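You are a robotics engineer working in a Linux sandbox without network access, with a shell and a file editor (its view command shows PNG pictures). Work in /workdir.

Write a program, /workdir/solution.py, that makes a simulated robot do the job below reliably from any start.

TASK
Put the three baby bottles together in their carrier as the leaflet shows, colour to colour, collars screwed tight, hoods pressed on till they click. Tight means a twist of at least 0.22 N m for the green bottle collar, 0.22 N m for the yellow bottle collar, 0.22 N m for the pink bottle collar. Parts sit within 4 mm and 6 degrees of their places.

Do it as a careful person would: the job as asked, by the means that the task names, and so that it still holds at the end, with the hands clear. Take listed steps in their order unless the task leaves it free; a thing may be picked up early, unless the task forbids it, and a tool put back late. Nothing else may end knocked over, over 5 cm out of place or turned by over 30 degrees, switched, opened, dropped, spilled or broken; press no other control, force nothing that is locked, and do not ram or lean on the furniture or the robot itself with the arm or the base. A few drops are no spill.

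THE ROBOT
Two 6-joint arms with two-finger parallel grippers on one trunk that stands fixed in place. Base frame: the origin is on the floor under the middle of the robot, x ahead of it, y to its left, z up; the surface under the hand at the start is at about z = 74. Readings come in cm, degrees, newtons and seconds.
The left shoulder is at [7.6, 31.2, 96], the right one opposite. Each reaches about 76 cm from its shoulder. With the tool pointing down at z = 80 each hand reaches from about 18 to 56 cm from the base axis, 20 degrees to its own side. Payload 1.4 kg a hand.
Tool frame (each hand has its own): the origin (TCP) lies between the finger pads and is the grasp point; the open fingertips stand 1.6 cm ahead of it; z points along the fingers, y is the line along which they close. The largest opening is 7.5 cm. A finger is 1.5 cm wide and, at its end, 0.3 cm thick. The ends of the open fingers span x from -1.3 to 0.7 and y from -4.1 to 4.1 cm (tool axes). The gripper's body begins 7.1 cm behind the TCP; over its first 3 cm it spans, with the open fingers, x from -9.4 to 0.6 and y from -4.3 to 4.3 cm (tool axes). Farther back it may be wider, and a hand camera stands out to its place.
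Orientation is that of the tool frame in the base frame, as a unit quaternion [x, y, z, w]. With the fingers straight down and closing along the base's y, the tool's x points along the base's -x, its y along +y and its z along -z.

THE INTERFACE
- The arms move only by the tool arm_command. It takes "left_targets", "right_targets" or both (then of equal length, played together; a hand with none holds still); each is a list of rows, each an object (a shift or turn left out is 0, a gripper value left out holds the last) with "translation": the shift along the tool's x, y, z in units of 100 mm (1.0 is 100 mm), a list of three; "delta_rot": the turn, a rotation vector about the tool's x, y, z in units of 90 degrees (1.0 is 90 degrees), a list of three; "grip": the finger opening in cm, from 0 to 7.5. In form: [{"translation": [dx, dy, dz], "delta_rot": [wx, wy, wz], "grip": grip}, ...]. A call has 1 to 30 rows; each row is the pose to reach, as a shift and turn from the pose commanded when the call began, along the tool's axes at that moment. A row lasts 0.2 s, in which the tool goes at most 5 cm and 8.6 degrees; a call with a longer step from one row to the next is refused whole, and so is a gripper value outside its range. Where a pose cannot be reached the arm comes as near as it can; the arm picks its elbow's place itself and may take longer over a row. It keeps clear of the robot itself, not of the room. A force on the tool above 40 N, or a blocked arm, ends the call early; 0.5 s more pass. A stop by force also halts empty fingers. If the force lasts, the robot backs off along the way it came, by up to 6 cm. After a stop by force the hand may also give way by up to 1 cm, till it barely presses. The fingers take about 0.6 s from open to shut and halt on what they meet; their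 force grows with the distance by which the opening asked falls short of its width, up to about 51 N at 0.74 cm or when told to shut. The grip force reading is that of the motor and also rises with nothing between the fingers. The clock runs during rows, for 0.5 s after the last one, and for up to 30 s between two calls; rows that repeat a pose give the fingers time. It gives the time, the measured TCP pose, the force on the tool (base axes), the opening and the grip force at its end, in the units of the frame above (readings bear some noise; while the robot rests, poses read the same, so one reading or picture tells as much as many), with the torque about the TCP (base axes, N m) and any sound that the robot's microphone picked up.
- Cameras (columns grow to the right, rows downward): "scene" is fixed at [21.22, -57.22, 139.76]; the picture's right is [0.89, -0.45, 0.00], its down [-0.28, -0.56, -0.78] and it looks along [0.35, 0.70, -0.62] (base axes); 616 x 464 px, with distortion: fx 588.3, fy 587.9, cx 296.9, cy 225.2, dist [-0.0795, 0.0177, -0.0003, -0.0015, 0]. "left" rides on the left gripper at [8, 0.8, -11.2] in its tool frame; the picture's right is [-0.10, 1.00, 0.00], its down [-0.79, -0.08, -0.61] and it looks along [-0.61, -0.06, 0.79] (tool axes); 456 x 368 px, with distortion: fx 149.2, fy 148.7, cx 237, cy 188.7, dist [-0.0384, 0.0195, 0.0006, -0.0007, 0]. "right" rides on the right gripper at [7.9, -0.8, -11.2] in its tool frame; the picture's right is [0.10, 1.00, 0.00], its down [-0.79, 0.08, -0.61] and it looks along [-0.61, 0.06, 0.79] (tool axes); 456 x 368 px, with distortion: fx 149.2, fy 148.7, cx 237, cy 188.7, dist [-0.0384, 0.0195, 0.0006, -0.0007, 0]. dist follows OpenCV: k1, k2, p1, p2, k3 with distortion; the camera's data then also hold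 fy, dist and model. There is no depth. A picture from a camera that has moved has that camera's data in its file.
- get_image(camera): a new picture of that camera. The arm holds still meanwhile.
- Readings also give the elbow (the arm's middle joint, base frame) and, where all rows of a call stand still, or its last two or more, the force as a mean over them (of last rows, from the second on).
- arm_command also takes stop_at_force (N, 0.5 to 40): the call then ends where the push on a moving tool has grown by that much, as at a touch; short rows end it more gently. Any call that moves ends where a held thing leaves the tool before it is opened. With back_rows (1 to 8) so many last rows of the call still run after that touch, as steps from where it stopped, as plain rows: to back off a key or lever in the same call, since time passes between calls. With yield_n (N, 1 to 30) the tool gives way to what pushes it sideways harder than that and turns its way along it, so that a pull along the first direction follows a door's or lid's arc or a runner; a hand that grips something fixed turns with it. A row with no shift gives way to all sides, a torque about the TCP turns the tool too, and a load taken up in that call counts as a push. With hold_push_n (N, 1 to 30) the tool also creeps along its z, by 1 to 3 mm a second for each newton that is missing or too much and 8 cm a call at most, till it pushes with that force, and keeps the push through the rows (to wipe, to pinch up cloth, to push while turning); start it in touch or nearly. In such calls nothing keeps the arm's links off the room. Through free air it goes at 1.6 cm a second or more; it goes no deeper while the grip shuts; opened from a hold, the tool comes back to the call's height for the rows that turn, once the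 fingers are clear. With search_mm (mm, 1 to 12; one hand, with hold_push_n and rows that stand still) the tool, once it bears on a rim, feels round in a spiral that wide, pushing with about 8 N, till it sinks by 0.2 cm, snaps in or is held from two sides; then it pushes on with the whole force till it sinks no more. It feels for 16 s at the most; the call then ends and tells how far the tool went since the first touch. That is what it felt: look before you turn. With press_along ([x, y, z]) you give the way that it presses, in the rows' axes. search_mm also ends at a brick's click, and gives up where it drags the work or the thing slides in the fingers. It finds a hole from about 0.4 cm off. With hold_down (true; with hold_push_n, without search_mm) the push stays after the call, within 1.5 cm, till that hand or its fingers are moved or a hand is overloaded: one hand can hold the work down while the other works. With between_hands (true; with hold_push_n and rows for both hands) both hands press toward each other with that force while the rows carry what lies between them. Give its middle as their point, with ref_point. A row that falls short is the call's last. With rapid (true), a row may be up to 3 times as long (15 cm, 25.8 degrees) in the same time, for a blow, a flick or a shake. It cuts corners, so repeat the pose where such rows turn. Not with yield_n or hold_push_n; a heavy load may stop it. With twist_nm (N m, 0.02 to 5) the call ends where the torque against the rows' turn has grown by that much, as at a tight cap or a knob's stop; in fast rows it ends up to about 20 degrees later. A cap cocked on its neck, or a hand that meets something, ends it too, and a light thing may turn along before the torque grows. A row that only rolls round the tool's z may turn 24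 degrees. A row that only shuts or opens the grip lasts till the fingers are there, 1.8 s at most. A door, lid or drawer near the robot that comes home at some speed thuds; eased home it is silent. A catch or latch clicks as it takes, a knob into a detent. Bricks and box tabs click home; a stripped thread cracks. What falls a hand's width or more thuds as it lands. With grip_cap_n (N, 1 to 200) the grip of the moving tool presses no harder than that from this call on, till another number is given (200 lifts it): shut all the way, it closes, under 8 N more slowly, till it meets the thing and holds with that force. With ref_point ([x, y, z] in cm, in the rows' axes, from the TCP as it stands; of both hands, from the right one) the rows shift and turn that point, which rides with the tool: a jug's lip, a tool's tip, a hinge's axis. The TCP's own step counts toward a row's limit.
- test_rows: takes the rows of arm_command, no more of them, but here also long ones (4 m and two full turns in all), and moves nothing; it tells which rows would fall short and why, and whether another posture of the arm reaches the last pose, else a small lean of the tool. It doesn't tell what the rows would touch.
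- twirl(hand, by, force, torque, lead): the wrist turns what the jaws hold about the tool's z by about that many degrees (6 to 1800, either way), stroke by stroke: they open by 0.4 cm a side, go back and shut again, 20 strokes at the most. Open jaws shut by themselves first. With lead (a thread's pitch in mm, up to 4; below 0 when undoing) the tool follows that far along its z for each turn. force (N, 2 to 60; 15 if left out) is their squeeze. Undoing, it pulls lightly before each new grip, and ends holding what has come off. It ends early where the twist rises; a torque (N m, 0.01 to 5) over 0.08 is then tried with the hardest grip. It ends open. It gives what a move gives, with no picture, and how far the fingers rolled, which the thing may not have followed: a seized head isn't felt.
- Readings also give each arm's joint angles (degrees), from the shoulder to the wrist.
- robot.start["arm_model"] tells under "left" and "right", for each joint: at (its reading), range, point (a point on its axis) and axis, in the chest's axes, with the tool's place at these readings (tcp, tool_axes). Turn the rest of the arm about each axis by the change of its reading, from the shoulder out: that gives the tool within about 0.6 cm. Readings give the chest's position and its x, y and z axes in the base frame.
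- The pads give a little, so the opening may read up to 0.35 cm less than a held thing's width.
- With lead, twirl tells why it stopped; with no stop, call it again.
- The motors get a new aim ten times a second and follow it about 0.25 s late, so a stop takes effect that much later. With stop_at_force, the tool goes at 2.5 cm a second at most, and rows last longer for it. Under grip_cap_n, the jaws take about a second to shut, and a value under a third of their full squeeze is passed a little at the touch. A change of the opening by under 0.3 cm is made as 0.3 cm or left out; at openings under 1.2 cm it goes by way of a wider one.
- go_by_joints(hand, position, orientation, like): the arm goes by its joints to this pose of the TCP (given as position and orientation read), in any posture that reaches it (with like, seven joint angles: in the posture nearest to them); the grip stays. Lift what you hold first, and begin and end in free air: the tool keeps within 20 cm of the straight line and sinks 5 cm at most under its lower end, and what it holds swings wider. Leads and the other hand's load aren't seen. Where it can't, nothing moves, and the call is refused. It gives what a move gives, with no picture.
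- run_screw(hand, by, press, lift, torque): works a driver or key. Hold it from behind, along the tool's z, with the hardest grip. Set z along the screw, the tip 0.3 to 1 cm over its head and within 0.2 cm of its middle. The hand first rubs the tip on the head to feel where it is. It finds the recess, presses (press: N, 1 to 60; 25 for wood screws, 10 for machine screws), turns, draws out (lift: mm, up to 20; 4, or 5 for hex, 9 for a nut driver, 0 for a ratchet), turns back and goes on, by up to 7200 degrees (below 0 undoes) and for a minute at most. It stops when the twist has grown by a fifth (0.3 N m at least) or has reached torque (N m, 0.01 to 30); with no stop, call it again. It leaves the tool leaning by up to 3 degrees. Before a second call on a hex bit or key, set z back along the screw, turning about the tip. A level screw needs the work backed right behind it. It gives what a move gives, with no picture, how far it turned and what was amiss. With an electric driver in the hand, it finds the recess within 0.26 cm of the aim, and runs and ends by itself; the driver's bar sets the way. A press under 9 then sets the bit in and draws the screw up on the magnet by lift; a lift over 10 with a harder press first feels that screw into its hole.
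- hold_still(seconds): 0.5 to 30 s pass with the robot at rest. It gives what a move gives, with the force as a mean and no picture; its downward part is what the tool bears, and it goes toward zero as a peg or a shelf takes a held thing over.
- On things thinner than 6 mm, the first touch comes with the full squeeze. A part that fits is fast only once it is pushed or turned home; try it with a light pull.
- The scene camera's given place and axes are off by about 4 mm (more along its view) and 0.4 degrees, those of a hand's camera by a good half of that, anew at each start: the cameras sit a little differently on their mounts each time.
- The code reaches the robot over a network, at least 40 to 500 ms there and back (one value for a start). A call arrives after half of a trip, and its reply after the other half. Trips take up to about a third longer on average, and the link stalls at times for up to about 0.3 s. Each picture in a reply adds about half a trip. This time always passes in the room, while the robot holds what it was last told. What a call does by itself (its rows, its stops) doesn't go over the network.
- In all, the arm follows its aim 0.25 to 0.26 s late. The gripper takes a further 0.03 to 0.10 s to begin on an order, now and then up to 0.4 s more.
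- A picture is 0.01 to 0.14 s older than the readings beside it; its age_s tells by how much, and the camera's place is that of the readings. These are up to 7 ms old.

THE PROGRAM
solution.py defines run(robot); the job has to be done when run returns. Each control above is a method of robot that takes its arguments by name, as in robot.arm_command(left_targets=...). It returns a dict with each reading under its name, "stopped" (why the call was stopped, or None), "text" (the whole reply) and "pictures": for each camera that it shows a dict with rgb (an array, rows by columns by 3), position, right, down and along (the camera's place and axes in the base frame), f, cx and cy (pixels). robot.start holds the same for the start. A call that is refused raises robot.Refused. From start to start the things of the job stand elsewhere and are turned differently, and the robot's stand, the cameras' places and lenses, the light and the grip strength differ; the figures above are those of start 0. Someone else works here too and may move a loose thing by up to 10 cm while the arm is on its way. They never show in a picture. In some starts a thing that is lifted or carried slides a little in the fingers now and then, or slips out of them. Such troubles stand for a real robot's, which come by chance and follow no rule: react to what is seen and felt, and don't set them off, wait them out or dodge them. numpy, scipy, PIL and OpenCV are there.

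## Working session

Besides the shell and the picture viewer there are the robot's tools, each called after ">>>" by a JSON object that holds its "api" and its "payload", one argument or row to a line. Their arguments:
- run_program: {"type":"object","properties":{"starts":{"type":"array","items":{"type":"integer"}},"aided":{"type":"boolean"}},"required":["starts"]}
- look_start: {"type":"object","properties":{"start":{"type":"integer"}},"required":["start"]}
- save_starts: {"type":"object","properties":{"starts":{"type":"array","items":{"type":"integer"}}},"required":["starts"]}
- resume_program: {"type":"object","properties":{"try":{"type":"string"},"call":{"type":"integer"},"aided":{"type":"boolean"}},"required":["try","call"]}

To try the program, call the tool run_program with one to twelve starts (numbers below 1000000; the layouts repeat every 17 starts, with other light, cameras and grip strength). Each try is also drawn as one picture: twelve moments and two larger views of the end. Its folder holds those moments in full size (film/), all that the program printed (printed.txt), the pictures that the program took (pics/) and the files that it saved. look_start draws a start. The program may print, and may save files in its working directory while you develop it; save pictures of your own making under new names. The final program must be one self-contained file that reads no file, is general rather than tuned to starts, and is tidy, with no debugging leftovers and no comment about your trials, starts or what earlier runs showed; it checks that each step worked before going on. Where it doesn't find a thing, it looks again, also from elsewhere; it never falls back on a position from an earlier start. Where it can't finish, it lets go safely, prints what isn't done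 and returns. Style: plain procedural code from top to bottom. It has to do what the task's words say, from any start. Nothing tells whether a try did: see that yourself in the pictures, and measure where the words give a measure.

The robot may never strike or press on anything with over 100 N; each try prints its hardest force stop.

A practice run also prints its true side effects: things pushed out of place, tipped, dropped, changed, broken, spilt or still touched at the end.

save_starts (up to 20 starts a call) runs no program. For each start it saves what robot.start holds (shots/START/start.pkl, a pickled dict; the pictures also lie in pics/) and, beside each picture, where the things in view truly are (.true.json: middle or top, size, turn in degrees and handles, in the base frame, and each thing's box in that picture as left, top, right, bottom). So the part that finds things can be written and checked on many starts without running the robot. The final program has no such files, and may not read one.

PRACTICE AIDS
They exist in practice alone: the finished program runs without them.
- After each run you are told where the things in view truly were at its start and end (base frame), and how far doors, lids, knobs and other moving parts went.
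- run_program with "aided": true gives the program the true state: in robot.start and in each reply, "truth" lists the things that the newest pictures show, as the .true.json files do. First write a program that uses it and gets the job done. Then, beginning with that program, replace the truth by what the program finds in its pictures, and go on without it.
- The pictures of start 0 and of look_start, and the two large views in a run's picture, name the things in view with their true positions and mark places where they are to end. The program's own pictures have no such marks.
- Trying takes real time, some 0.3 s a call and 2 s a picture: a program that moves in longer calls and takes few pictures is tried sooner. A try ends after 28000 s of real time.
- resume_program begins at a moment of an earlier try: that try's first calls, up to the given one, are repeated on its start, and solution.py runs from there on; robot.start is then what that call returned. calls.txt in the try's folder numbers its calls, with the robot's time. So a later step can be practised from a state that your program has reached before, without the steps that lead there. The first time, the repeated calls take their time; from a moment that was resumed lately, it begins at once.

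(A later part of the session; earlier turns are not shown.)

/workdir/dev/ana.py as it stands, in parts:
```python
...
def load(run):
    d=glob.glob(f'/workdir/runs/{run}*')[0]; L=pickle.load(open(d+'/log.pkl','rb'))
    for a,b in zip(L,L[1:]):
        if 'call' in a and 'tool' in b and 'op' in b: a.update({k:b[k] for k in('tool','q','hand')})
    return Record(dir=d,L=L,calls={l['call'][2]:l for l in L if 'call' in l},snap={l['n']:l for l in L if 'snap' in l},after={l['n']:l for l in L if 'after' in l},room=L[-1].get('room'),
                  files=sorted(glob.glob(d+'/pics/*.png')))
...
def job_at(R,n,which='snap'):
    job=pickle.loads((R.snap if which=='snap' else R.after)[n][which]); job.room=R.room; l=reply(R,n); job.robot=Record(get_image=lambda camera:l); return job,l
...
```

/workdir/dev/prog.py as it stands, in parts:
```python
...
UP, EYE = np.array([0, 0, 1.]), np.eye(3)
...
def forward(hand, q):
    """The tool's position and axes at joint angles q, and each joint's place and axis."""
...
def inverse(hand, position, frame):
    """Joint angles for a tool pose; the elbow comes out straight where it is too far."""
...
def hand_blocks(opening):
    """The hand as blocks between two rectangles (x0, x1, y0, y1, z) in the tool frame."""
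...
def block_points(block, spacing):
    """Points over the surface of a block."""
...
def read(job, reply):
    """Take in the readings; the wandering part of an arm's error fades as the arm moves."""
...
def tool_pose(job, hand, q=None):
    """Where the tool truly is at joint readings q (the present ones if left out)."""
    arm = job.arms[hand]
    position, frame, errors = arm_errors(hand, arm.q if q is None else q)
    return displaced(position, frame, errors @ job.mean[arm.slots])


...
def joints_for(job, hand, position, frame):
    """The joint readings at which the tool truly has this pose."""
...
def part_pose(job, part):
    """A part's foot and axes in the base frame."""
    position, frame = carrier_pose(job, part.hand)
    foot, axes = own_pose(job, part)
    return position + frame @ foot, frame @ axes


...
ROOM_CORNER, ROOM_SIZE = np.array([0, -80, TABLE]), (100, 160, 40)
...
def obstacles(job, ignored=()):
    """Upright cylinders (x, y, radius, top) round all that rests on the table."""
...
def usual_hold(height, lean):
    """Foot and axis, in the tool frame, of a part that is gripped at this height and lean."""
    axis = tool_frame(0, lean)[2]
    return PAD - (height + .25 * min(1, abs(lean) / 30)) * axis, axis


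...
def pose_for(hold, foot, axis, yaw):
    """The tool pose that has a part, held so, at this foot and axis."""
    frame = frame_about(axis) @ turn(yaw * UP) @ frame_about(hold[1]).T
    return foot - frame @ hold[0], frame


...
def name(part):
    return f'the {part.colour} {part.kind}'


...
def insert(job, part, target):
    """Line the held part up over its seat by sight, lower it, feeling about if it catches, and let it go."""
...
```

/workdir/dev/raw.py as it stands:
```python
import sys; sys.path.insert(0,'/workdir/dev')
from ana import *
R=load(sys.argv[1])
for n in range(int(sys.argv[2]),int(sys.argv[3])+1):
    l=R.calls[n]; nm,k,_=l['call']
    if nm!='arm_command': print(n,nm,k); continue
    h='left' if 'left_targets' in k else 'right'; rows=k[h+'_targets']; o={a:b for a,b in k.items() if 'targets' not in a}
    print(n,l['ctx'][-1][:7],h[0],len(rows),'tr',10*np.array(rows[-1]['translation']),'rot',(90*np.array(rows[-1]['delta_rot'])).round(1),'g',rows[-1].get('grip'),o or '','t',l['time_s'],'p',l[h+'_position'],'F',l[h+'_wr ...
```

View /workdir/view/a.png

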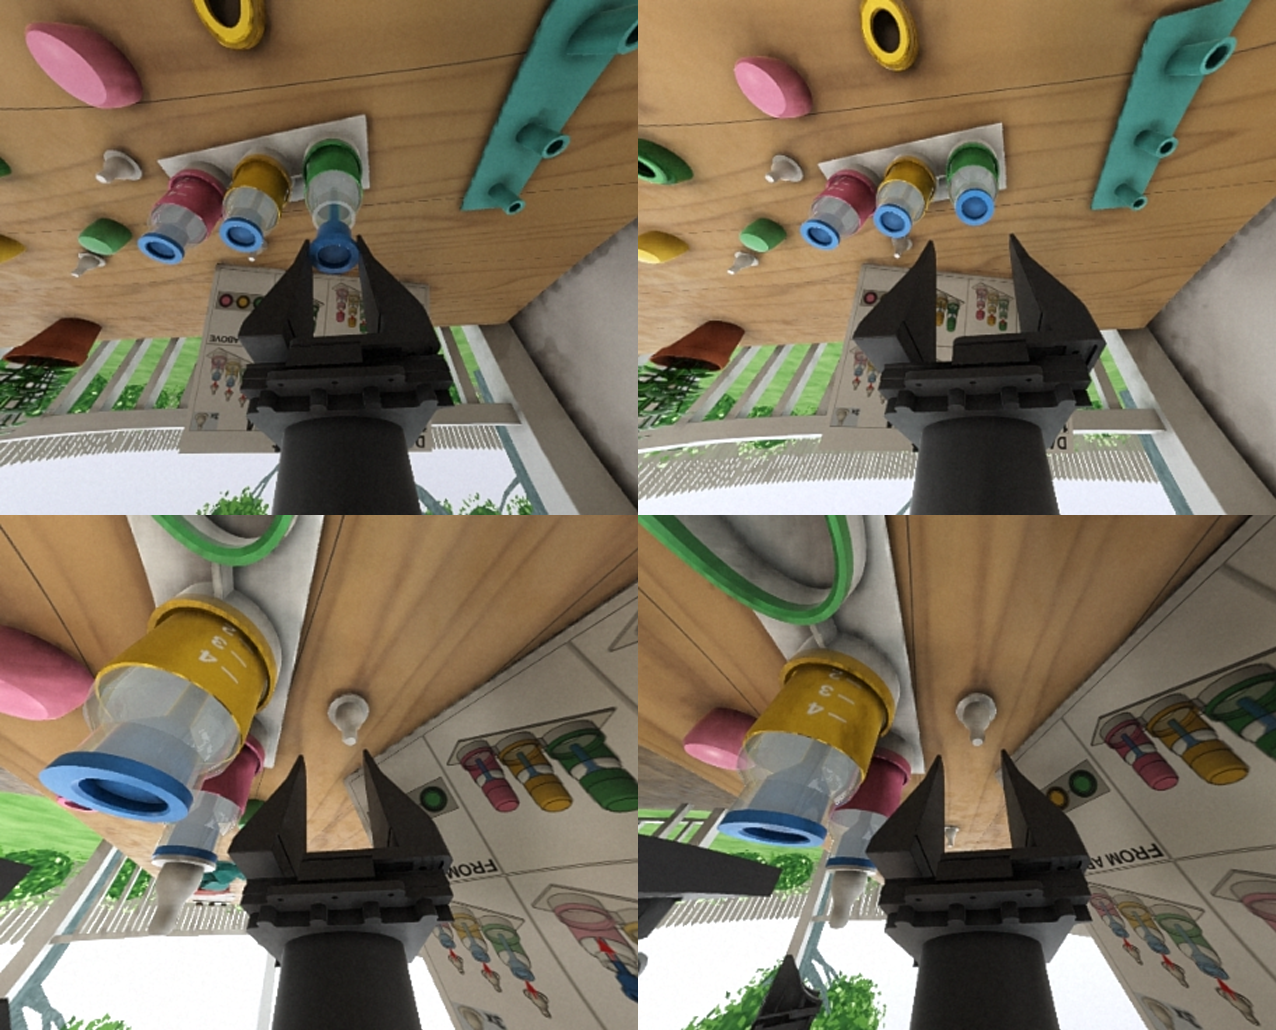

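```bash
cd /workdir; ls runs/035_start13/film; cat dev/handv.py
```

```text
00_0s.png
01_69s.png
02_103s.png
03_174s.png
04_242s.png
05_300s.png
06_394s.png
07_501s.png
08_638s.png
09_758s.png
10_841s.png
11_961s.png
import sys; sys.path.insert(0,'/workdir/dev')
from vis1 import *
ims=[]
for k,p,l in pics_of('runs/027_start11'):
    if k!='scene': continue
    rd=l['reading']; P=np.array(rd['right_position']); R=Rot.from_quat(rd['right_orientation']).as_matrix(); cam=cam_of(p); n=len(ims)
    # rectify on a plane of the tool
    g=(np.arange(600)-300)/20.
    if n<2: X=np.stack(np.broadcast_arrays(-g[None,:],-(3.8 if n==0 else 0)*np.sign(R[:,1]@(P-cam[0]))+0*g[:,None],g[:,None]-11),-1)
    else: X=np.stack(np.broadcast_arrays(0*g[None,:],g[None,:],g[:,None]-11),-1)
    uv=proj(p,cam,P+X@R.T).astype(np.float32); im=cv2.remap(p['rgb'],uv[...,0],uv[...,1],cv2.INTER_CUBIC); im=(255*(im/255.)**.55).astype(np.uint8)
    for v in range(-15,16,5):
        cv2.line(im,(300+v*20,0),(300+v*20,600),(255,0,0),1); 
    for v in range(-25,5,5): cv2.line(im,(0,300+(v+11)*20),(600,300+(v+11)*20),(255,0,0),1); cv2.putText(im,str(v),(2,295+(v+11)*20),0,.5,(0,0,255))
    ims.append(im)
sheet(ims[:4],2,'view/a.png')
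```

```bash
cd /workdir; cat > dev/gap.py <<'E'
import sys; sys.path.insert(0,'/workdir/dev')
from ana import *
R=load(sys.argv[1])
for n in map(int,sys.argv[2:]):
    m=max(k for k in R.after if k<n); job,_=job_at(R,m,'after'); l=R.calls[n]; read(job,l); k=l['call'][1]; h='left' if 'left_targets' in k else 'right'
    p,F=tool_pose(job,h); print(n,'tool',p,'z',F[:,2],'x',F[:,0],'F',l[h+'_wrist_force'],'T',l[h+'_torque'])
    for i,b in enumerate(hand_blocks(job.arms[h].opening)):
        P=p+block_points(b,.5)@F.T; best=(9,)
        for part in job.parts:
            if not part.known or part.hand: continue
            job2=Record(**vars(job)); job2.parts=[part]; job2.posts=[]; C=obstacles(job2)
            d=np.maximum(np.hypot(P[:,None,0]-C[:,0],P[:,None,1]-C[:,1])-C[:,2],P[:,None,2]-C[:,3]).min(1)
            if d.min()<best[0]: best=(round(d.min(),1),name(part),(P[d.argmin()]-p)@F)
        c=np.clip(np.round(P-ROOM_CORNER).astype(int),0,np.array(ROOM_SIZE)-1); r=job.room[tuple(c.T)]
        if best[0]<3 or r.min()<4: print('  block',i,best,'room',round(r.min(),1),(P[r.argmin()]-p)@F)
E
python dev/gap.py 035_start13 183 185 298 299 300; python dev/raw.py 035_start13 289 292 | cut -c1-200
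```

```text
183 tool [44.09 24.61 87.54] z [ 0.18 -0.01 -0.98] x [-0.98 -0.01 -0.18] F [3.2, -1.2, 12.1] T [0.17, 0.16, -0.04]
  block 0 (np.float64(-0.0), 'the green bottle', array([ 0.5 , -1.67,  1.6 ])) room 21.6 [-2.82 -2.36 -1.1 ]
  block 3 (np.float64(-0.1), 'the green bottle', array([0.5 , 1.67, 1.6 ])) room 22.5 [-2.83  1.66 -1.1 ]
185 tool [44.08 24.42 87.63] z [ 0.18 -0.02 -0.98] x [-0.98 -0.01 -0.18] F [-0.2, -1.5, 8.7] T [0.14, 0.14, 0.03]
  block 0 (np.float64(0.8), 'the green bottle', array([-0.23, -2.52,  1.15])) room 21.4 [-2.83 -3.22 -1.1 ]
  block 3 (np.float64(0.4), 'the green bottle', array([-0.08,  2.52,  1.6 ])) room 22.8 [-2.83  2.52 -1.1 ]
298 tool [53.16 12.4  79.05] z [ 0.02 -0.19 -0.98] x [-0.51  0.85 -0.17] F [-7.5, 2.5, 0.0] T [-0.07, -0.02, 0.01]
  block 0 (np.float64(0.7), 'the yellow bottle', array([ 0.5 , -3.41, -2.  ])) room 11.2 [-2.49 -2.11 -0.65]
  block 1 (np.float64(0.1), 'the yellow bottle', array([ 0.5 , -4.09, -4.15])) room 10.7 [-8.58 -2.11 -4.96]
  block 2 (np.float64(0.4), 'the yellow bottle', array([ 0.5 , -4.51, -7.  ])) room 10.7 [-9.5  -2.11 -5.5 ]
  block 3 (np.float64(0.6), 'the white teat', array([-1.47,  2.11,  0.7 ])) room 7.1 [-2.15  2.65 -0.2 ]
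  block 4 (np.float64(2.7), 'the white teat', array([-0.26,  3.15, -2.  ])) room 5.3 [-7.65  4.18 -4.42]
  block 6 (np.float64(0.5), 'the yellow bottle', array([ 0.6, -4.3, -7. ])) room 5.8 [-9.5  4.3 -7. ]
  block 8 (np.float64(1.1), 'the green bottle', array([10.4 , -2.13, -9.6 ])) room 16.1 [ 6.6  2.6 -9.6]
299 tool [53.03 12.26 78.36] z [ 0.03 -0.19 -0.98] x [-0.51  0.84 -0.18] F [3.7, -0.9, 18.4] T [-0.11, 1.01, 0.01]
  block 0 (np.float64(0.6), 'the yellow bottle', array([ 0.5 , -2.79,  0.25])) room 11.2 [-2.82 -2.11 -1.1 ]
  block 1 (np.float64(-0.2), 'the yellow bottle', array([ 0.5 , -4.26, -4.69])) room 10.3 [-9.04 -2.11 -5.23]
  block 2 (np.float64(0.3), 'the yellow bottle', array([ 0.5 , -4.51, -7.  ])) room 10.7 [-9.5  -2.11 -5.5 ]
  block 3 (np.float64(0.3), 'the white teat', array([-1.81,  2.12,  0.25])) room 7.1 [-2.49  2.73 -0.65]
  block 4 (np.float64(2.1), 'the white teat', array([-0.64,  2.9 , -2.  ])) room 4.9 [-9.5   4.52 -5.5 ]
  block 6 (np.float64(0.3), 'the yellow bottle', array([ 0.6 , -4.3 , -7.45])) room 6.2 [-8.54  4.3  -7.  ]
  block 8 (np.float64(1.0), 'the green bottle', array([ 10.4 ,  -1.65, -10.07])) room 15.8 [ 6.6  2.6 -9.6]
300 tool [53.36 12.15 76.3 ] z [ 0.04 -0.2  -0.98] x [-0.52  0.84 -0.19] F [11.4, -3.7, -1.7] T [0.03, -0.04, 0.02]
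  block 0 (np.float64(0.1), 'the yellow bottle', array([ 0.5 , -2.41,  1.6 ])) room 10.5 [-2.15 -2.11 -0.2 ]
  block 1 (np.float64(-0.1), 'the yellow bottle', array([ 0.5 , -4.52, -5.5 ])) room 9.7 [-8.12 -2.11 -4.69]
  block 2 (np.float64(-0.2), 'the yellow bottle', array([ 0.5 , -4.52, -6.63])) room 9.7 [-8.55 -2.11 -5.5 ]
  block 3 (np.float64(-0.3), 'the white teat', array([-2.82,  2.11, -1.1 ])) room 5.8 [-3.16  3.29 -1.55]
  block 4 (np.float64(0.4), 'the white teat', array([-2.17,  2.11, -2.  ])) room 4.0 [-9.04  4.43 -5.23]
  block 5 (np.float64(3.3), 'the white teat', array([ 0.02,  3.07, -5.5 ])) room 4.0 [-9.5   4.52 -5.5 ]
  block 6 (np.float64(-0.1), 'the yellow bottle', array([ 0.6, -4.3, -7. ])) room 4.9 [-9.5  4.3 -7. ]
  block 7 (np.float64(2.5), 'the yellow bottle', array([ -1.7,  -3.5, -12. ])) room 6.8 [-11.9    3.03 -12.  ]
  block 8 (np.float64(0.4), 'the green bottle', array([10.4 , -1.65, -9.6 ])) room 15.2 [ 6.6  2.6 -9.6]
289 travel r 27 tr [ 41.46 -18.69 -31.64] rot [22.6 29.8 65. ] g None  t 589.7 p [24.38, -44.73, 99.01] F [3.7, -2.4, 1.3] op 3.81 0.0 
290 travel l 25 tr [-13.81 -46.27  17.06] rot [ 21.  -13.2  82.1] g 4.2  t 595.4 p [55.01, 9.82, 81.34] F [-3.9, 0.5, 1.3] op 4.23 0.1 
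291 travel l 5 tr [-0.26  1.25 -0.34] rot [-1.8  0.6  0.8] g None  t 597.0 p [56.42, 9.87, 81.72] F [-11.2, 3.4, -0.1] op 4.23 0.0 
292 get_image {'camera': 'left'}
```

```bash
cd /workdir; python - <<'E'
import cv2,numpy as np
a=[cv2.imread('runs/035_start13/film/'+f) for f in('03_174s.png','08_638s.png','02_103s.png','05_300s.png')]
print(a[0].shape)
cv2.imwrite('view/a.png',np.vstack([np.hstack([cv2.resize((255*(x[40:280,130:400]/255.)**.6).astype(np.uint8),None,fx=2.4,fy=2.4,interpolation=cv2.INTER_CUBIC) for x in r]) for r in(a[:2],a[2:])]))
E
```

```text
(400, 640, 3)
```

```bash
cd /workdir; python - <<'E'
import sys; sys.path.insert(0,'/workdir/dev')
from ana import *
R=load('035_start13')
for n in range(290,301):
    l=R.calls[n]
    if 'tool' in l: print(n,l['tool'][0],l['tool'][1][:,2],'q',l['q'],'aim',l['aim']['left'],'read',l['left_position'])
job,_=job_at(R,292,'after'); print(job.mean[job.arms['left'].slots]); print(job.arms['left'].lead)
for p in job.parts:
    if p.kind=='teat': print(part_pose(job,p))
p=[p for p in job.parts if p.kind=='teat' and part_pose(job,p)[0][1]>5][0]
f,a=part_pose(job,p); pos,F=pose_for(usual_hold(1.75,15),f,a[:,2],300); pos=pos+5*UP; print(pos,F[:,2]); q=joints_for(job,'left',pos,F); print(q,tool_pose(job,'left',q)[0],inverse('left',pos,F))
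E
```

```text
290 [53.92 10.73 80.82] [ 0.09 -0.26 -0.96] q [ 21.94  61.83  48.24  55.8   78.96 -40.05] aim [ 21.54  66.27  39.43  56.5   80.   -41.02] read [55.01, 9.82, 81.34]
291 [55.31 10.78 81.14] [ 0.12 -0.25 -0.96] q [ 21.74  64.4   42.55  57.51  80.08 -40.91] aim [ 21.27  69.53  32.03  59.93  81.68 -41.99] read [56.42, 9.87, 81.72]
293 [54.52 11.47 80.06] [ 0.08 -0.22 -0.97] q [ 21.45  67.37  39.16  61.18  80.88 -41.78] aim [ 20.88  72.96  27.56  64.06  82.55 -42.64] read [55.91, 10.67, 80.51]
294 [53.69 12.12 79.02] [ 0.05 -0.19 -0.98] q [ 21.33  67.59  41.15  61.32  81.54 -41.76] aim [ 20.78  73.77  27.85  65.14  83.01 -42.68] read [55.06, 11.33, 79.39]
295 [53.38 12.26 78.83] [ 0.03 -0.19 -0.98] q [ 21.29  67.74  41.3   61.87  81.44 -41.96] aim [ 20.76  73.75  28.    66.12  83.08 -42.72] read [54.75, 11.47, 79.18]
296 [53.09 12.34 78.96] [ 0.02 -0.18 -0.98] q [ 21.34  67.89  40.78  63.06  81.48 -41.91] aim [ 20.76  73.73  28.04  66.78  83.2  -42.65] read [54.45, 11.55, 79.28]
297 [53.16 12.39 79.05] [ 0.02 -0.19 -0.98] q [ 21.25  67.86  40.64  63.13  81.45 -41.98] aim [ 20.73  73.69  28.12  66.69  83.31 -42.61] read [54.52, 11.6, 79.37]
298 [53.17 12.4  79.05] [ 0.02 -0.19 -0.98] q [ 21.24  67.88  40.58  63.16  81.45 -42.  ] aim [ 20.75  73.69  28.13  66.57  83.43 -42.52] read [54.53, 11.61, 79.37]
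299 [53.07 12.28 78.35] [ 0.03 -0.19 -0.98] q [ 21.33  66.88  44.12  60.03  81.27 -41.49] aim [ 20.79  73.76  32.53  61.96  83.55 -42.41] read [54.41, 11.48, 78.69]
[-0.36  0.23 -1.35  3.72 -1.07  2.21  0.1   0.94  0.15  0.32  0.16  0.07 -0.17 -0.01 -0.33 -1.53  0.4   0.   -0.3   0.16 -0.25  0.09 -0.23 -0.08  0.02  0.09 -0.2  -0.04]
[-0.37  3.98 -5.    0.82  0.93 -0.78]
(array([ 57.19, -19.92,  74.  ]), array([[ 1., -0.,  0.],
       [-0.,  1.,  0.],
       [-0., -0.,  1.]]))
(array([56.27, 10.95, 74.  ]), array([[ 1., -0., -0.],
       [-0.,  1., -0.],
       [ 0.,  0.,  1.]]))
[56.06 11.29 81.6 ] [ 0.13 -0.22 -0.97]
[ 21.25  68.98  32.56  63.24  81.62 -41.86] [56.06 11.29 81.6 ] [ 20.47  69.25  32.92  66.14  80.56 -38.57]
```

```bash
cd /workdir; python - <<'E'
import sys; sys.path.insert(0,'/workdir/dev')
from ana import *
for run,rs in(('035_start13',[(1,60),(60,120),(120,186),(187,202),(203,250),(250,300),(301,400)]),('035_start9',[(1,200),(200,400),(400,600),(600,830)]),('035_start7',[(1,200),(200,400),(400,600),(600,830)])):
  R=load(run)
  for a,b in rs:
    D=[];J=[]
    for n in range(a,b):
        l=R.calls[n]
        if l.get('hand')=='left' and l['ctx'][-1] in('settle','travel'):
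            pa,Fa=forward('left',l['aim']['left'])[:2]; p,F=forward('left',l['q'])[:2]
            D.append(np.r_[pa-p,Rotation.from_matrix(Fa@F.T).as_rotvec(degrees=True)]); J.append(l['q']-np.delete(l['left_joint angles'],2))
    if D: print(run,a,b,len(D),np.mean(D,0),np.std(D,0),np.mean(J,0))
E
grep -n -E "TEXT|TROUBLE" runs/035_start9/trace.txt runs/035_start7/trace.txt | cut -c1-250
```

```text
035_start13 1 60 17 [ 0.14 -0.02  0.09 -0.01 -0.48  0.16] [0.17 0.1  0.18 0.24 0.44 0.28] [ 0.01 -0.   -0.02 -0.   -0.01 -0.01]
035_start13 60 120 10 [ 0.09  0.01 -0.01  0.06 -0.3   0.15] [0.13 0.14 0.16 0.39 0.44 0.36] [ 0.    0.02 -0.04  0.01  0.01 -0.01]
035_start13 120 186 18 [ 0.04 -0.09  0.02 -0.15 -0.13 -0.25] [0.15 0.09 0.17 0.37 0.39 0.42] [ 0.    0.02 -0.04  0.03  0.    0.  ]
035_start13 187 202 5 [-0.03 -0.03 -0.14  0.04  0.21 -0.03] [0.12 0.13 0.11 0.51 0.43 0.21] [ 0.01  0.07 -0.09  0.06  0.03 -0.02]
035_start13 203 250 28 [ 2.14 -0.25 -0.06 -0.6  -4.21  0.47] [0.7  0.34 0.43 1.26 1.   0.39] [ 0.    0.02 -0.02  0.02 -0.   -0.01]
035_start13 250 300 12 [ 2.32 -0.01  0.07  0.23 -3.85  0.09] [0.61 0.18 0.75 0.42 0.31 0.19] [-0.02 -0.02  0.04 -0.02 -0.01 -0.01]
035_start13 301 400 25 [ 0.17 -0.11 -0.42  0.   -1.04  0.18] [0.23 0.12 0.23 0.32 0.41 0.39] [ 0.02  0.   -0.    0.    0.01  0.  ]
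035_start9 1 200 49 [ 0.08  0.01  0.03 -0.11 -0.2   0.14] [0.14 0.15 0.13 0.39 0.39 0.53] [ 0.01  0.01 -0.02  0.    0.01 -0.  ]
035_start9 200 400 37 [ 0.11  0.03 -0.09  0.04 -0.23  0.05] [0.17 0.13 0.17 0.42 0.39 0.48] [ 0.    0.01 -0.01  0.01  0.01  0.01]
035_start9 400 600 34 [ 0.08  0.18 -0.03  0.21 -0.36  0.43] [0.15 0.12 0.18 0.37 0.34 0.31] [-0.    0.   -0.   -0.01  0.01 -0.  ]
035_start9 600 830 29 [ 0.04  0.1  -0.13  0.04 -0.24  0.02] [0.16 0.15 0.16 0.42 0.47 0.54] [-0.01 -0.01  0.03 -0.02  0.01 -0.01]
035_start7 1 200 55 [ 0.13 -0.03  0.09 -0.11 -0.44 -0.02] [0.21 0.14 0.26 0.33 0.57 0.5 ] [-0.    0.   -0.02 -0.    0.01  0.01]
035_start7 200 400 34 [ 0.04 -0.09  0.03 -0.16 -0.15  0.07] [0.21 0.1  0.21 0.25 0.54 0.48] [ 0.    0.01  0.01 -0.01 -0.   -0.01]
035_start7 400 600 15 [ 0.08 -0.04 -0.12  0.02 -0.05  0.09] [0.19 0.1  0.17 0.34 0.45 0.39] [ 0.   -0.01  0.02 -0.02 -0.01 -0.  ]
035_start7 600 830 57 [ 0.07 -0.07 -0.   -0.06 -0.15  0.22] [0.16 0.14 0.2  0.45 0.49 0.41] [ 0.01  0.01 -0.02  0.02 -0.   -0.01]
runs/035_start9/trace.txt:86:173 TEXT ["left joints allow a turn about the tool's z of: [110.0, -130.0]", 'stopped in row 8 (left hand): the held thing left the tool; the commanded pose is now the measured one']
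runs/035_start9/trace.txt:87:173 TROUBLE the left arm was stopped: stopped in row 8 (left hand): the held thing left the tool; the commanded pose is now the measured one
runs/035_start9/trace.txt:134:273 TROUBLE the white teat does not sit right
runs/035_start7/trace.txt:15:24 TROUBLE the white teat has moved
runs/035_start7/trace.txt:17:24 TROUBLE no hand can take the white teat to its place
runs/035_start7/trace.txt:19:24 TROUBLE no hand can take the white teat to its place
runs/035_start7/trace.txt:21:24 TROUBLE no hand can take the white teat to its place
runs/035_start7/trace.txt:23:24 TROUBLE no hand can take the white teat to its place
runs/035_start7/trace.txt:25:24 TROUBLE no hand can take the white teat to its place
```

```bash
cd /workdir; python - <<'E'
import sys; sys.path.insert(0,'/workdir/dev')
from ana import *
R=load('035_start13'); l=R.calls[202]; print([x for x in l['text'].split('\n') if 'reach' in x or 'stop' in x]); print(len(l['call'][1]['left_targets']),l['call'][1]['left_targets'][-1], l['aim']['left'], l['stopped'],[k for k in l])
print(forward('left',l['aim']['left'])[0],l['left_position'],l['left_wrist_force'],l['left_joint angles'])
E
cut -c1-215 runs/035_start9/trace.txt | sed -n 78,150p
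```

```text
['left hand out of reach, approached as far as the arm can: row 11 (row 11: joint 4 at its end (1 is at the shoulder); short by 0.3 cm and 2.0 degrees)', 'stops so far: 1, the hardest at 40 N']
30 {'translation': [0.21202524970495454, -0.016678668874298322, 0.8240027558716656], 'delta_rot': [0.023501667931555136, 0.3235739835210823, 0.00904033731092324]} [  7.39  74.53  15.3  113.04  87.9    2.16] None ['stopped', 'text', 'time_s', 'left_position', 'left_orientation', 'left_wrist_force', 'left_torque', 'left_opening', 'left_grip_force', 'left_joint angles', 'left_elbow', 'left hand out of reach, approached as far as the arm can', 'right_position', 'right_orientation', 'right_wrist_force', 'right_torque', 'right_opening', 'right_grip_force', 'right_joint angles', 'right_elbow', "left joints allow a turn about the tool's z of", 'chest position', 'chest axes', 'stops so far', 'truth', 'call', 'ctx', 'aim', 'pictures']
[44.12 24.27 88.7 ] [47.34, 24.03, 94.66] [-3.4, 1.0, 0.1] [8.2, 44.9, 0.0, 49.5, 84.1, 90.9, 3.9]
158   lower reached 0.55 F [ 0.1 -1.   1.8]
163   look left vent 0.7/0.96 tilt 0.6/0 e[-0.24  0.51  0.15] | bottle 0.2/1.00 tilt 0.1/0 e[-0.22  0.51  0.05] | REL [-0.02  0.    0.1 ] | off [0.06 0.04 0.1 ]
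164   look scene vent 0.3/1.00 tilt 0.9/0 e[-0.21  0.5   0.05] | bottle 0.6/0.50 tilt 0.1/0 e[-0.21  0.53  0.05] | REL [ 0.   -0.03 -0.01] | off [ 0.06  0.03 -0.01]
164 STEP vent pink
164 FIT blue vent -> pink t 358.1 cpu 89
164  plan left lean 5 yaw 0 way [0. 0. 1.] cost 0.1 at [38.04 35.77 74.8 ] spot None
166   look left vent 1.0/1.00 tilt 0.0/0 e[-0.43  0.39  0.  ]
169   look left vent 1.0/1.00 tilt 0.0/0 e[-0.43  0.4   0.  ]
173 TEXT ["left joints allow a turn about the tool's z of: [110.0, -130.0]", 'stopped in row 8 (left hand): the held thing left the tool; the commanded pose is now the measured one']
173 TROUBLE the left arm was stopped: stopped in row 8 (left hand): the held thing left the tool; the commanded pose is now the measured one
177   look scene 
179   look left 
181   look left 
183   look left 
185   look left 
188   look right 
190   look right  stray bg:0.4
192   look right 
194   look right 
194 SURVEY [('vb', 0.91)]
194 FIT blue vent -> pink t 413.5 cpu 95
194  plan left lean 5 yaw 0 way [0. 0. 1.] cost 0.1 at [38.5  36.12 74.1 ] spot None
197   look left vent 1.0/0.88 tilt 0.0/0 e[-0.09  0.64 -0.68]
200   look left vent 1.0/0.48 tilt 0.0/0 e[-0.07  0.63 -0.67] stray by:0.4
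205   look left vent* 0.7/0.44 tilt 0.2/4 e[ 0.37  0.54 -0.63] stray vb:0.4
205  picked 3.36
205  insert
208   look left vent* 0.7/0.43 tilt 1.2/4 e[ 0.38 -0.21 -0.72] | bottle 0.2/1.00 tilt 0.2/0 e[-0.13  0.37  0.03] | REL [ 0.51 -0.59 -0.75] | off [-0.48  0.26 10.55] stray vb:0.4
210   look scene vent* 0.0/0.00 tilt 0.3/3 e[ 0.41 -0.18 -0.71] | bottle 0.4/0.39 tilt 0.2/0 e[-0.13  0.37  0.03] | REL [ 0.54 -0.56 -0.75] | off [-0.09  0.05 10.55] stray bp:0.4
212   look left vent* 0.7/0.58 tilt 1.0/2 e[ 0.34 -0.21 -0.69] | bottle 0.2/1.00 tilt 0.2/0 e[-0.14  0.39  0.03] | REL [ 0.48 -0.6  -0.73] | off [ 0.11 -0.06  3.57]
215   lower reached 0.58 F [ 1.9 -1.7  4.7]
220   look left vent 0.8/1.00 tilt 0.7/0 e[-0.18  0.32  0.05] | bottle 0.2/1.00 tilt 0.2/0 e[-0.13  0.32  0.03] | REL [-0.05  0.01  0.02] | off [0.03 0.06 0.02]
221   look scene vent 0.3/1.00 tilt 0.6/0 e[-0.16  0.3  -0.05] | bottle 0.4/0.39 tilt 0.2/0 e[-0.13  0.33  0.03] | REL [-0.02 -0.02 -0.08] | off [ 0.04  0.05 -0.08] stray bp:0.4
221 STEP teat green
221 FIT white teat -> green t 466.2 cpu 100
221  plan right lean -15 yaw 15 way [0.25 0.07 0.97] cost 1.2 at [ 20.33 -27.26  74.09] spot [30. -6. 74.]
224   look right teat 0.6/1.00 tilt 0.1/0 e[0.12 0.25 0.06]
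227   look right teat 0.0/0.00 tilt 0.1/0 e[0.12 0.25 0.06]
232   look right teat* 0.5/0.71 tilt 0.7/0 e[0.17 0.31 0.  ] stray bp:0.4
232  picked 2.06
232  set_down
235   look right teat* 0.6/0.71 tilt 0.5/0 e[-0.03  0.33 -0.12]
239   lower reached -0.11 F [-4.4 -3.8  3.7]
244   look right teat 1.0/1.00 tilt 2.0/0 e[ 0.08  0.33 -0.12]
244  plan left lean 10 yaw 300 way [0. 0. 1.] cost 0.0 at [29.82 -6.01 74.  ] spot None
248   look left teat 1.0/0.97 tilt 0.0/0 e[ 0.01  0.26 -0.01]
251   look left teat 1.0/0.87 tilt 0.0/0 e[ 0.01  0.25 -0.02]
256   look left teat* 0.6/0.54 tilt 0.6/0 e[-0.    0.31 -0.03]
256  picked 2.03
256  insert
259   look left teat* 0.6/0.28 tilt 2.0/1 e[-0.2   0.55 -0.15] | bottle 0.6/0.94 tilt 0.2/0 e[-0.09  0.49 -0.02] | REL [-0.11  0.06 -0.12] | off [ 0.07 -0.29  4.  ] stray tw:0.3
261   look scene teat* 0.2/0.43 tilt 0.4/1 e[-0.14  0.56 -0.17] | bottle 0.6/0.62 tilt 0.3/0 e[-0.08  0.49 -0.02] | REL [-0.05  0.07 -0.15] | off [-0.02 -0.15  3.67]
263   look left teat* 0.6/0.57 tilt 5.7/2 e[-0.22  0.39 -0.17] | bottle 0.3/0.86 tilt 0.3/0 e[-0.09  0.48 -0.02] | REL [-0.13 -0.1  -0.15] | off [-0.22 -0.1   1.38]
267   lower reached 0.0 F [ 6.  -3.3  3.7]
272   look left teat 0.9/0.56 tilt 9.0/10 e[ 0.12  0.3  -0.47] | bottle 0.2/0.67 tilt 0.2/0 e[-0.11  0.49 -0.02] | REL [ 0.23 -0.19 -0.45] | off [-0.11  0.09 -0.1 ]
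273   look scene teat 0.6/0.82 tilt 8.4/10 e[-0.06  0.45 -0.18] | bottle 0.6/0.38 tilt 0.3/0 e[-0.09  0.51 -0.02] | REL [ 0.04 -0.06 -0.16] | off [-0.29  0.2   0.19] stray bg:0.4
273 TROUBLE the white teat does not sit right
273 FIT white teat -> green t 577.1 cpu 116
273  plan left lean 15 yaw 330 way [0. 0. 1.] cost 0.1 at [45.39 10.72 86.17] spot None
275   look left teat 1.0/0.56 tilt 8.9/10 e[-0.05  0.45 -0.18]
278   look left teat 1.0/0.38 tilt 9.7/10 e[-0.04  0.44 -0.15] stray tw:0.4
283   look left teat* 0.8/0.39 tilt 8.8/9 e[-0.06  0.42 -0.12] stray tw:0.4
283  picked 1.86
283  insert
285   look left teat* 0.7/0.38 tilt 1.8/1 e[-0.18  0.39 -0.07] | bottle 0.5/0.89 tilt 0.3/0 e[-0.12  0.51 -0.02] | REL [-0.05 -0.12 -0.06] | off [-0.11  0.23  3.27] stray tw:0.4
286   look scene teat* 0.3/0.75 tilt 1.8/1 e[-0.17  0.39 -0.07] | bottle 0.6/0.62 tilt 0.3/0 e[-0.11  0.51 -0.02] | REL [-0.06 -0.12 -0.06] | off [-0.12  0.24  3.27]
288   look left teat* 0.8/0.44 tilt 0.9/1 e[-0.11  0.35 -0.12] | bottle 0.3/0.87 tilt 0.3/0 e[-0.13  0.52 -0.02] | REL [ 0.02 -0.17 -0.1 ] | off [0.06 0.05 1.72] stray tw:0.4
291   lower reached 0.04 F [0.6 0.  2.4]
296   look left teat 1.0/0.42 tilt 2.6/0 e[-0.    0.44 -0.05] | bottle 0.2/0.88 tilt 0.3/0 e[-0.16  0.5  -0.02] | REL [ 0.15 -0.06 -0.03] | off [-0.    0.09 -0.01] stray tw:0.4
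297   look scene teat 0.9/0.88 tilt 0.6/0 e[-0.03  0.45 -0.06] | bottle 0.6/0.44 tilt 0.3/0 e[-0.13  0.5  -0.02] | REL [ 0.1  -0.05 -0.04] | off [ 0.02  0.06 -0.02] stray bg:0.4
297 STEP teat yellow
297 FIT white teat -> yellow t 615.2 cpu 120
297  plan left lean -5 yaw 330 way [0. 0. 1.] cost 0.7 at [22.66 -0.68 74.03] spot None
```

```bash
cd /workdir; cut -c1-200 runs/035_start9/trace.txt | awk '/STEP collar green/{p=1} /STEP collar yellow/{exit} p' | sed 's/ stray.*//'
```

```text
352 STEP collar green
352 FIT green collar -> green t 719.0 cpu 133
352  plan left lean 30 yaw 315 way [0. 0. 1.] cost 0.7 at [ 48.91 -13.16  73.97] spot None
356   look left collar 1.0/0.96 tilt 0.1/0 e[ 0.12  0.46 -0.03]
359   look left collar 1.0/0.72 tilt 0.1/0 e[ 0.12  0.46 -0.03]
364   look left collar* 0.7/0.34 tilt 1.0/0 e[-0.04  0.57 -0.02]
364  picked 4.64
364  insert
367   look left collar* 0.7/0.37 tilt 0.8/1 e[-0.18  0.57  0.04] | bottle 1.0/0.41 tilt 0.4/0 e[-0.07  0.5  -0.02] | REL [-0.11  0.08  0.06] | off [-0.39  0.18  7.66]
369   look scene collar* 0.0/0.00 tilt 0.1/0 e[-0.2   0.61  0.09] | bottle 0.9/0.66 tilt 0.4/0 e[-0.07  0.5  -0.02] | REL [-0.13  0.11  0.11] | off [-0.2   0.1   6.81]
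371   look left collar* 0.6/0.48 tilt 0.2/1 e[-0.16  0.54  0.01] | bottle 0.4/0.68 tilt 0.4/0 e[-0.08  0.49 -0.02] | REL [-0.08  0.06  0.03] | off [ 0.05 -0.05  2.93]
376   lower reached -0.01 F [-5.3  2.6  6. ]
382   look left collar 0.8/0.89 tilt 0.9/0 e[-0.04  0.43  0.04] | bottle 0.4/0.70 tilt 0.4/0 e[-0.07  0.47 -0.02] | REL [ 0.04 -0.04  0.06] | off [ 0.08 -0.07  0.06]
383   look scene collar 0.3/1.00 tilt 0.8/0 e[-0.06  0.44  0.06] | bottle 0.6/0.43 tilt 0.4/0 e[-0.07  0.48 -0.02] | REL [ 0.02 -0.03  0.07] | off [ 0.06 -0.06  0.07]
383 SCREW green
383  stroke left lean 5 yaw 30 span 120 cost 3.1
386   look left bottle 0.7/0.86 tilt 0.4/0 e[-0.08  0.5  -0.02]
388    F [ 3.3 -1.5  0.5] T [-0.05  0.06 -0.02] op 6.21 p [45.35 10.28 89.38]
389    F [-1.  -1.3  2. ] T [-0.03  0.08 -0.07] op 6.21 p [45.55 10.38 88.01]
390   look left bottle 0.7/0.77 tilt 0.4/0 e[-0.08  0.49 -0.02]
392    F [-7.4  3.6 -0.7] T [-0.02 -0.02 -0.02] op 4.55 p [45.62 10.33 87.31]
393    F [-3.4  1.1 16.5] T [ 0.21 -0.05 -0.03] op 4.55 p [45.59 10.32 86.98]
394    F [-1.3  1.1 20.6] T [0.2  0.1  0.09] op 4.55 p [45.55 10.36 86.77]
395    F [-0.3 -1.2 20.2] T [0.11 0.09 0.12] op 4.49 p [45.64 10.37 86.49]
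396    F [-1.9  0.1 23.1] T [-0.02  0.09  0.09] op 4.49 p [45.72 10.43 86.38]
397    F [ 1.1 -3.7 22.8] T [-0.06  0.1   0.11] op 4.49 p [45.62 10.46 86.21]
398    F [-5.4  3.7  6.8] T [-0.07  0.1  -0.08] op 4.49 p [45.79 10.28 86.58]
399    F [-4.7  2.2  0.7] T [ 0.02  0.03 -0.05] op 6.21 p [45.63 10.46 86.27]
400    F [ 6.1 -3.  -0.9] T [-0.1  -0.03 -0.08] op 6.21 p [45.64 10.07 86.93]
401   look left bottle 0.7/0.79 tilt 0.4/0 e[-0.09  0.58 -0.02]
404    F [-0.4 -0.2  0.4] T [-0.04  0.01 -0.04] op 4.52 p [45.46 10.38 87.11]
405    F [-4.5  0.7 14. ] T [ 0.23  0.01 -0.04] op 4.49 p [45.44 10.42 86.75]
406    F [-2.7  0.7 17.2] T [0.23 0.06 0.09] op 4.49 p [45.41 10.46 86.7 ]
407    F [ 2.3 -1.8 20.3] T [0.22 0.17 0.12] op 4.49 p [45.41 10.54 86.7 ]
408    F [-3.4  1.3 18.8] T [-0.06  0.13  0.11] op 4.49 p [45.58 10.56 86.67]
409    F [ 2.1 -1.5 21.5] T [-0.1   0.3   0.07] op 4.49 p [45.68 10.62 86.63]
410    F [-8.1  3.8 -0.1] T [ 0.06 -0.01 -0.05] op 4.49 p [45.84 10.63 86.92]
411    F [-7.8  3.8 -1.1] T [ 0.05  0.02 -0.07] op 6.21 p [45.91 10.59 86.94]
412    F [ 8.4 -3.4  0.1] T [-0.11  0.02 -0.02] op 6.21 p [45.67 10.15 87.13]
413   look left bottle 0.7/0.78 tilt 0.4/0 e[-0.1   0.53 -0.02]
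416    F [ 6.3 -3.1  0.2] T [-0.07  0.05 -0.01] op 4.49 p [45.25 10.39 87.11]
417    F [ 4.  -2.3 15.6] T [ 0.27  0.13 -0.01] op 4.49 p [45.24 10.52 86.78]
418    F [-3.5  0.7 17.2] T [0.32 0.07 0.11] op 4.49 p [45.21 10.7  86.72]
419    F [ 3.4 -2.6 20. ] T [0.19 0.15 0.1 ] op 4.49 p [45.28 10.77 86.72]
420    F [ 2.1 -1.3 20.4] T [-0.06  0.18  0.1 ] op 4.49 p [45.48 10.73 86.68]
421    F [ 1.7 -2.4 20.7] T [-0.09  0.31  0.08] op 4.49 p [45.63 10.74 86.65]
422    F [-7.4  4.  -0.2] T [ 0.02 -0.02 -0.04] op 4.49 p [45.79 10.82 86.97]
423    F [-1.   0.4  0.3] T [ 0.02  0.   -0.05] op 6.18 p [45.78 10.8  86.98]
424    F [ 8.8 -3.   0.8] T [-0.08  0.06 -0.06] op 6.18 p [45.43 10.39 86.99]
425   look left bottle 0.6/0.77 tilt 0.4/0 e[-0.11  0.53 -0.02]
426    F [ 7.1 -2.9  1.2] T [-0.07  0.01 -0.03] op 4.52 p [45.54 10.32 87.04]
427    F [ 4.4 -1.3 17.4] T [ 0.07  0.11 -0.01] op 4.52 p [45.41 10.42 86.75]
428    F [-2.3  0.6 17.3] T [0.08 0.2  0.12] op 4.52 p [45.4  10.46 86.75]
429    F [-2.8  0.7 18.2] T [-0.04  0.21  0.11] op 4.52 p [45.44 10.48 86.73]
430    F [ 1.2 -1.3 20.9] T [-0.08  0.28  0.1 ] op 4.52 p [45.49 10.58 86.76]
431    F [ 1.6 -2.8 19.8] T [0.   0.33 0.05] op 4.52 p [45.51 10.61 86.77]
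432    F [-6.   2.5  0.2] T [ 0.   -0.02 -0.06] op 4.52 p [45.63 10.59 87.08]
433    F [-1.   0.2  0.2] T [ 0.02  0.01 -0.01] op 6.21 p [45.64 10.6  87.1 ]
434    F [ 8.2 -4.5 -0.1] T [-0.04  0.01 -0.06] op 6.21 p [45.53 10.34 86.92]
435   look left bottle 0.6/0.73 tilt 0.4/0 e[-0.1   0.55 -0.02]
438    F [ 5.8 -2.6 -0.3] T [-0.1   0.   -0.06] op 4.52 p [45.5  10.31 87.04]
439    F [-4.4  1.9 12.2] T [ 0.05 -0.06 -0.09] op 4.52 p [45.48 10.36 86.71]
440    F [-1.8  1.  16.4] T [0.04 0.08 0.09] op 4.52 p [45.48 10.42 86.64]
441    F [-2.4  0.1 17.7] T [-0.02  0.2   0.13] op 4.52 p [45.54 10.47 86.62]
442    F [ 2.8 -2.2 19.9] T [-0.1   0.23  0.13] op 4.52 p [45.62 10.45 86.62]
443    F [-3.4  0.3 17.5] T [-0.1   0.28  0.12] op 4.52 p [45.64 10.48 86.6 ]
444    F [ 6.1 -4.   4.6] T [-0.04  0.12 -0.08] op 4.52 p [45.73 10.5  86.92]
445    F [-3.7  2.3 -0.7] T [-0.03 -0.04 -0.04] op 6.21 p [45.8  10.56 86.98]
446    F [ 7.9 -4.1 -1.4] T [-0.05 -0.02 -0.08] op 6.21 p [45.52 10.29 86.81]
447   look left bottle 0.5/0.75 tilt 0.4/0 e[-0.07  0.48 -0.02]
449    F [-3.6  1.8  0.1] T [-0.06  0.01 -0.05] op 4.55 p [45.56 10.33 86.9 ]
450    F [-1.7  1.  10.4] T [-0.17 -0.07 -0.09] op 4.55 p [45.46 10.42 86.56]
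451    F [-4.9  1.6 14.5] T [ 0.17 -0.04  0.45] op 4.55 p [45.3  10.29 86.53]
452    F [-8.1  3.4  0.1] T [-0.03 -0.03 -0.04] op 4.55 p [45.41 10.29 86.88]
453    F [ 6.8 -3.3  0.2] T [-0.07  0.07 -0.1 ] op 6.23 p [45.15 10.41 86.75]
454    F [ 6.2 -2.   0.8] T [-0.06  0.06 -0.05] op 6.23 p [45.14 10.41 86.75]
455    F [ 2.2 -0.4 -2. ] T [-0.09  0.04 -0.04] op 6.23 p [45.11 10.51 87.74]
456    F [-1.4  0.5 -2.4] T [-0.04 -0.01 -0.09] op 6.23 p [45.13 10.41 90.82]
```

```bash
cd /workdir; cut -c1-200 runs/035_start7/trace.txt | awk '/STEP hood/{p=1} p' | sed 's/ stray.*//' | head -42; grep -E "STEP|END" runs/035_start7/trace.txt | tr '\n' ';'; grep -E "FIT" runs/035_start7/trace.txt | awk '{printf "%s/%s ",$(NF-2),$NF}'; echo; head -16 runs/035_start7/trace.txt | cut -c1-250
```

```text
697 STEP hood pink
697 FIT pink hood -> pink t 1368.4 cpu 131
697  plan left lean 30 yaw 315 way [0. 0. 1.] cost 0.6 at [40.53 -3.46 74.04] spot None
700   look left hood 1.0/0.99 tilt 0.2/0 e[0.53 0.15 0.04]
703   look left hood 1.0/0.72 tilt 0.2/0 e[0.53 0.16 0.04]
708   look left hood* 0.6/0.50 tilt 0.3/0 e[ 0.55  0.19 -0.01]
708  picked 4.37
708  insert
711   look left hood* 0.6/0.55 tilt 0.9/1 e[ 0.52  0.16 -0.2 ] | bottle 0.5/0.92 tilt 0.2/0 e[0.4  0.24 0.07] | REL [ 0.12 -0.09 -0.28] | off [-0.12 -0.21  5.92]
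712   look scene hood* 0.0/0.00 tilt 0.9/1 e[ 0.56  0.15 -0.21] | bottle 0.1/0.90 tilt 0.2/0 e[0.43 0.23 0.07] | REL [ 0.12 -0.08 -0.28] | off [-0.12 -0.2   5.92]
714   look left hood* 0.4/0.37 tilt 0.9/1 e[ 0.62  0.18 -0.22] | bottle 0.4/0.86 tilt 0.2/0 e[0.43 0.23 0.07] | REL [ 0.19 -0.05 -0.29] | off [-0.41 -0.05  1.71]
723   lower reached 0.09 F [ 6.7 -3.7  4.3]
728   look left hood 0.6/1.00 tilt 2.1/0 e[ 0.43  0.19 -0.01] | bottle 0.3/0.95 tilt 0.2/0 e[0.37 0.28 0.07] | REL [ 0.07 -0.09 -0.08] | off [ 0.03  0.05 -0.08]
729   look scene hood 0.0/0.00 tilt 2.1/0 e[ 0.46  0.19 -0.02] | bottle 0.2/0.85 tilt 0.2/0 e[0.39 0.27 0.07] | REL [ 0.07 -0.09 -0.09] | off [ 0.03  0.05 -0.09]
729 PRESS pink
731   look left bottle 0.6/0.92 tilt 0.2/0 e[0.4  0.28 0.07]
732    F [-7.8  5.2 -3.5] T [-0.1  -0.02  0.  ] op 0.0 p [53.31  2.51 96.01]
738   lower reached -0.09 F [ 7.2 -3.8  5.8]
739    F [-7.   4.   8.8] T [-0.01 -0.1  -0.03] op 0.0 p [53.5   2.57 92.22]
740 HEARD snap
740    F [-1.1  0.7 18.2] T [-0.05 -0.07 -0.02] op 0.0 p [53.84  2.31 92.  ]
741    F [ 4.5 -3.8  4.4] T [0.02 0.02 0.04] op 0.0 p [54.16  2.13 92.53]
742    F [ 8.6 -6.6  1.7] T [-0.02  0.01  0.02] op 0.0 p [54.32  2.05 93.47]
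743    F [-9.8  5.2 -3.7] T [-0.07 -0.05  0.01] op 0.0 p [54.35  2.02 96.01]
743 STEP hood yellow
743 FIT yellow hood -> yellow t 1456.9 cpu 137
743  plan left lean 50 yaw 315 way [0. 0. 1.] cost 1.9 at [ 51.2  -19.7   73.93] spot None
746   look left hood 1.0/0.68 tilt 0.1/0 e[ 0.51  0.2  -0.07]
749   look left hood 1.0/0.73 tilt 0.1/0 e[ 0.51  0.2  -0.07]
754   look left hood* 0.6/0.77 tilt 0.2/0 e[0.48 0.   0.14]
754  picked 4.26
754  insert
758   look left hood* 0.6/0.85 tilt 0.6/0 e[ 0.63  0.2  -0.15] | bottle 0.6/0.81 tilt 0.1/0 e[0.41 0.2  0.01] | REL [ 0.22 -0.01 -0.15] | off [ 0.02 -0.02  5.65]
759   look scene hood* 0.0/0.00 tilt 0.6/0 e[ 0.63  0.2  -0.15] | bottle 0.1/0.67 tilt 0.1/0 e[0.42 0.2  0.01] | REL [ 0.22 -0.01 -0.15] | off [ 0.02 -0.02  5.65]
761   look left hood* 0.6/0.84 tilt 0.4/0 e[ 0.64  0.13 -0.04] | bottle 0.6/0.65 tilt 0.1/0 e[0.42 0.2  0.01] | REL [ 0.22 -0.07 -0.05] | off [ 0.23 -0.07  2.35]
765   lower reached -0.11 F [-6.5  3.3  2.1]
770   look left hood 0.5/0.97 tilt 2.8/0 e[ 0.56  0.16 -0.38] | bottle 0.4/0.93 tilt 0.1/0 e[0.42 0.21 0.01] | REL [ 0.14 -0.05 -0.39] | off [ 0.04  0.01 -0.39]
771   look scene hood 0.0/0.00 tilt 2.8/0 e[ 0.56  0.16 -0.38] | bottle 0.0/0.00 tilt 0.1/0 e[0.43 0.21 0.01] | REL [ 0.14 -0.05 -0.39] | off [ 0.04  0.01 -0.38]
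771 PRESS yellow
774   look left bottle 0.6/0.90 tilt 0.1/0 e[0.42 0.2  0.01]
775    F [-9.   4.5 -4. ] T [ 0.02 -0.11  0.02] op 0.0 p [53.55 10.68 95.96]
781   lower reached -0.1 F [-1.1 -0.5  4.9]
20 STEP bottle pink;101 STEP bottle yellow;129 STEP bottle green;164 STEP vent pink;191 STEP vent yellow;216 STEP vent green;245 STEP teat pink;273 STEP teat yellow;302 STEP teat green;336 STEP collar pink;479 STEP collar yellow;588 STEP collar green;697 STEP hood pink;743 STEP hood yellow;787 STEP hood green;832 END cpu 148;128.4/41 217.2/58 284.2/74 358.3/78 408.4/81 455.0/84 507.0/86 557.5/91 614.7/95 679.8/98 955.6/109 1165.8/121 1368.4/131 1456.9/137 1540.7/141 
3   look scene 
5   look left 
7   look left 
9   look left 
11   look left 
14   look right 
16   look right 
18   look right 
20   look right 
20 SURVEY [('rg', 0.66), ('ry', 0.43), ('rp', 0.79), ('bg', 0.57), ('by', 0.85), ('bp', 0.75), ('vb', 0.72), ('vb', 0.76), ('vb', 0.76), ('tw', 0.77), ('tw', 0.84), ('tw', 0.89), ('cg', 0.74), ('cy', 0.77), ('cp', 0.74), ('hg', 0.7), ('hy', 0.78), ('
20 STEP bottle pink
20 ASIDE white teat
20  plan left lean 35 yaw 0 way [0. 0. 1.] cost 2.2 at [64.24 10.62 74.01] spot [42. 14. 74.]
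24   look left teat 1.0/0.67 tilt 0.0/0 e[ 0.58  0.2  -0.03]
24 TROUBLE the white teat has moved
24 ASIDE white teat
```

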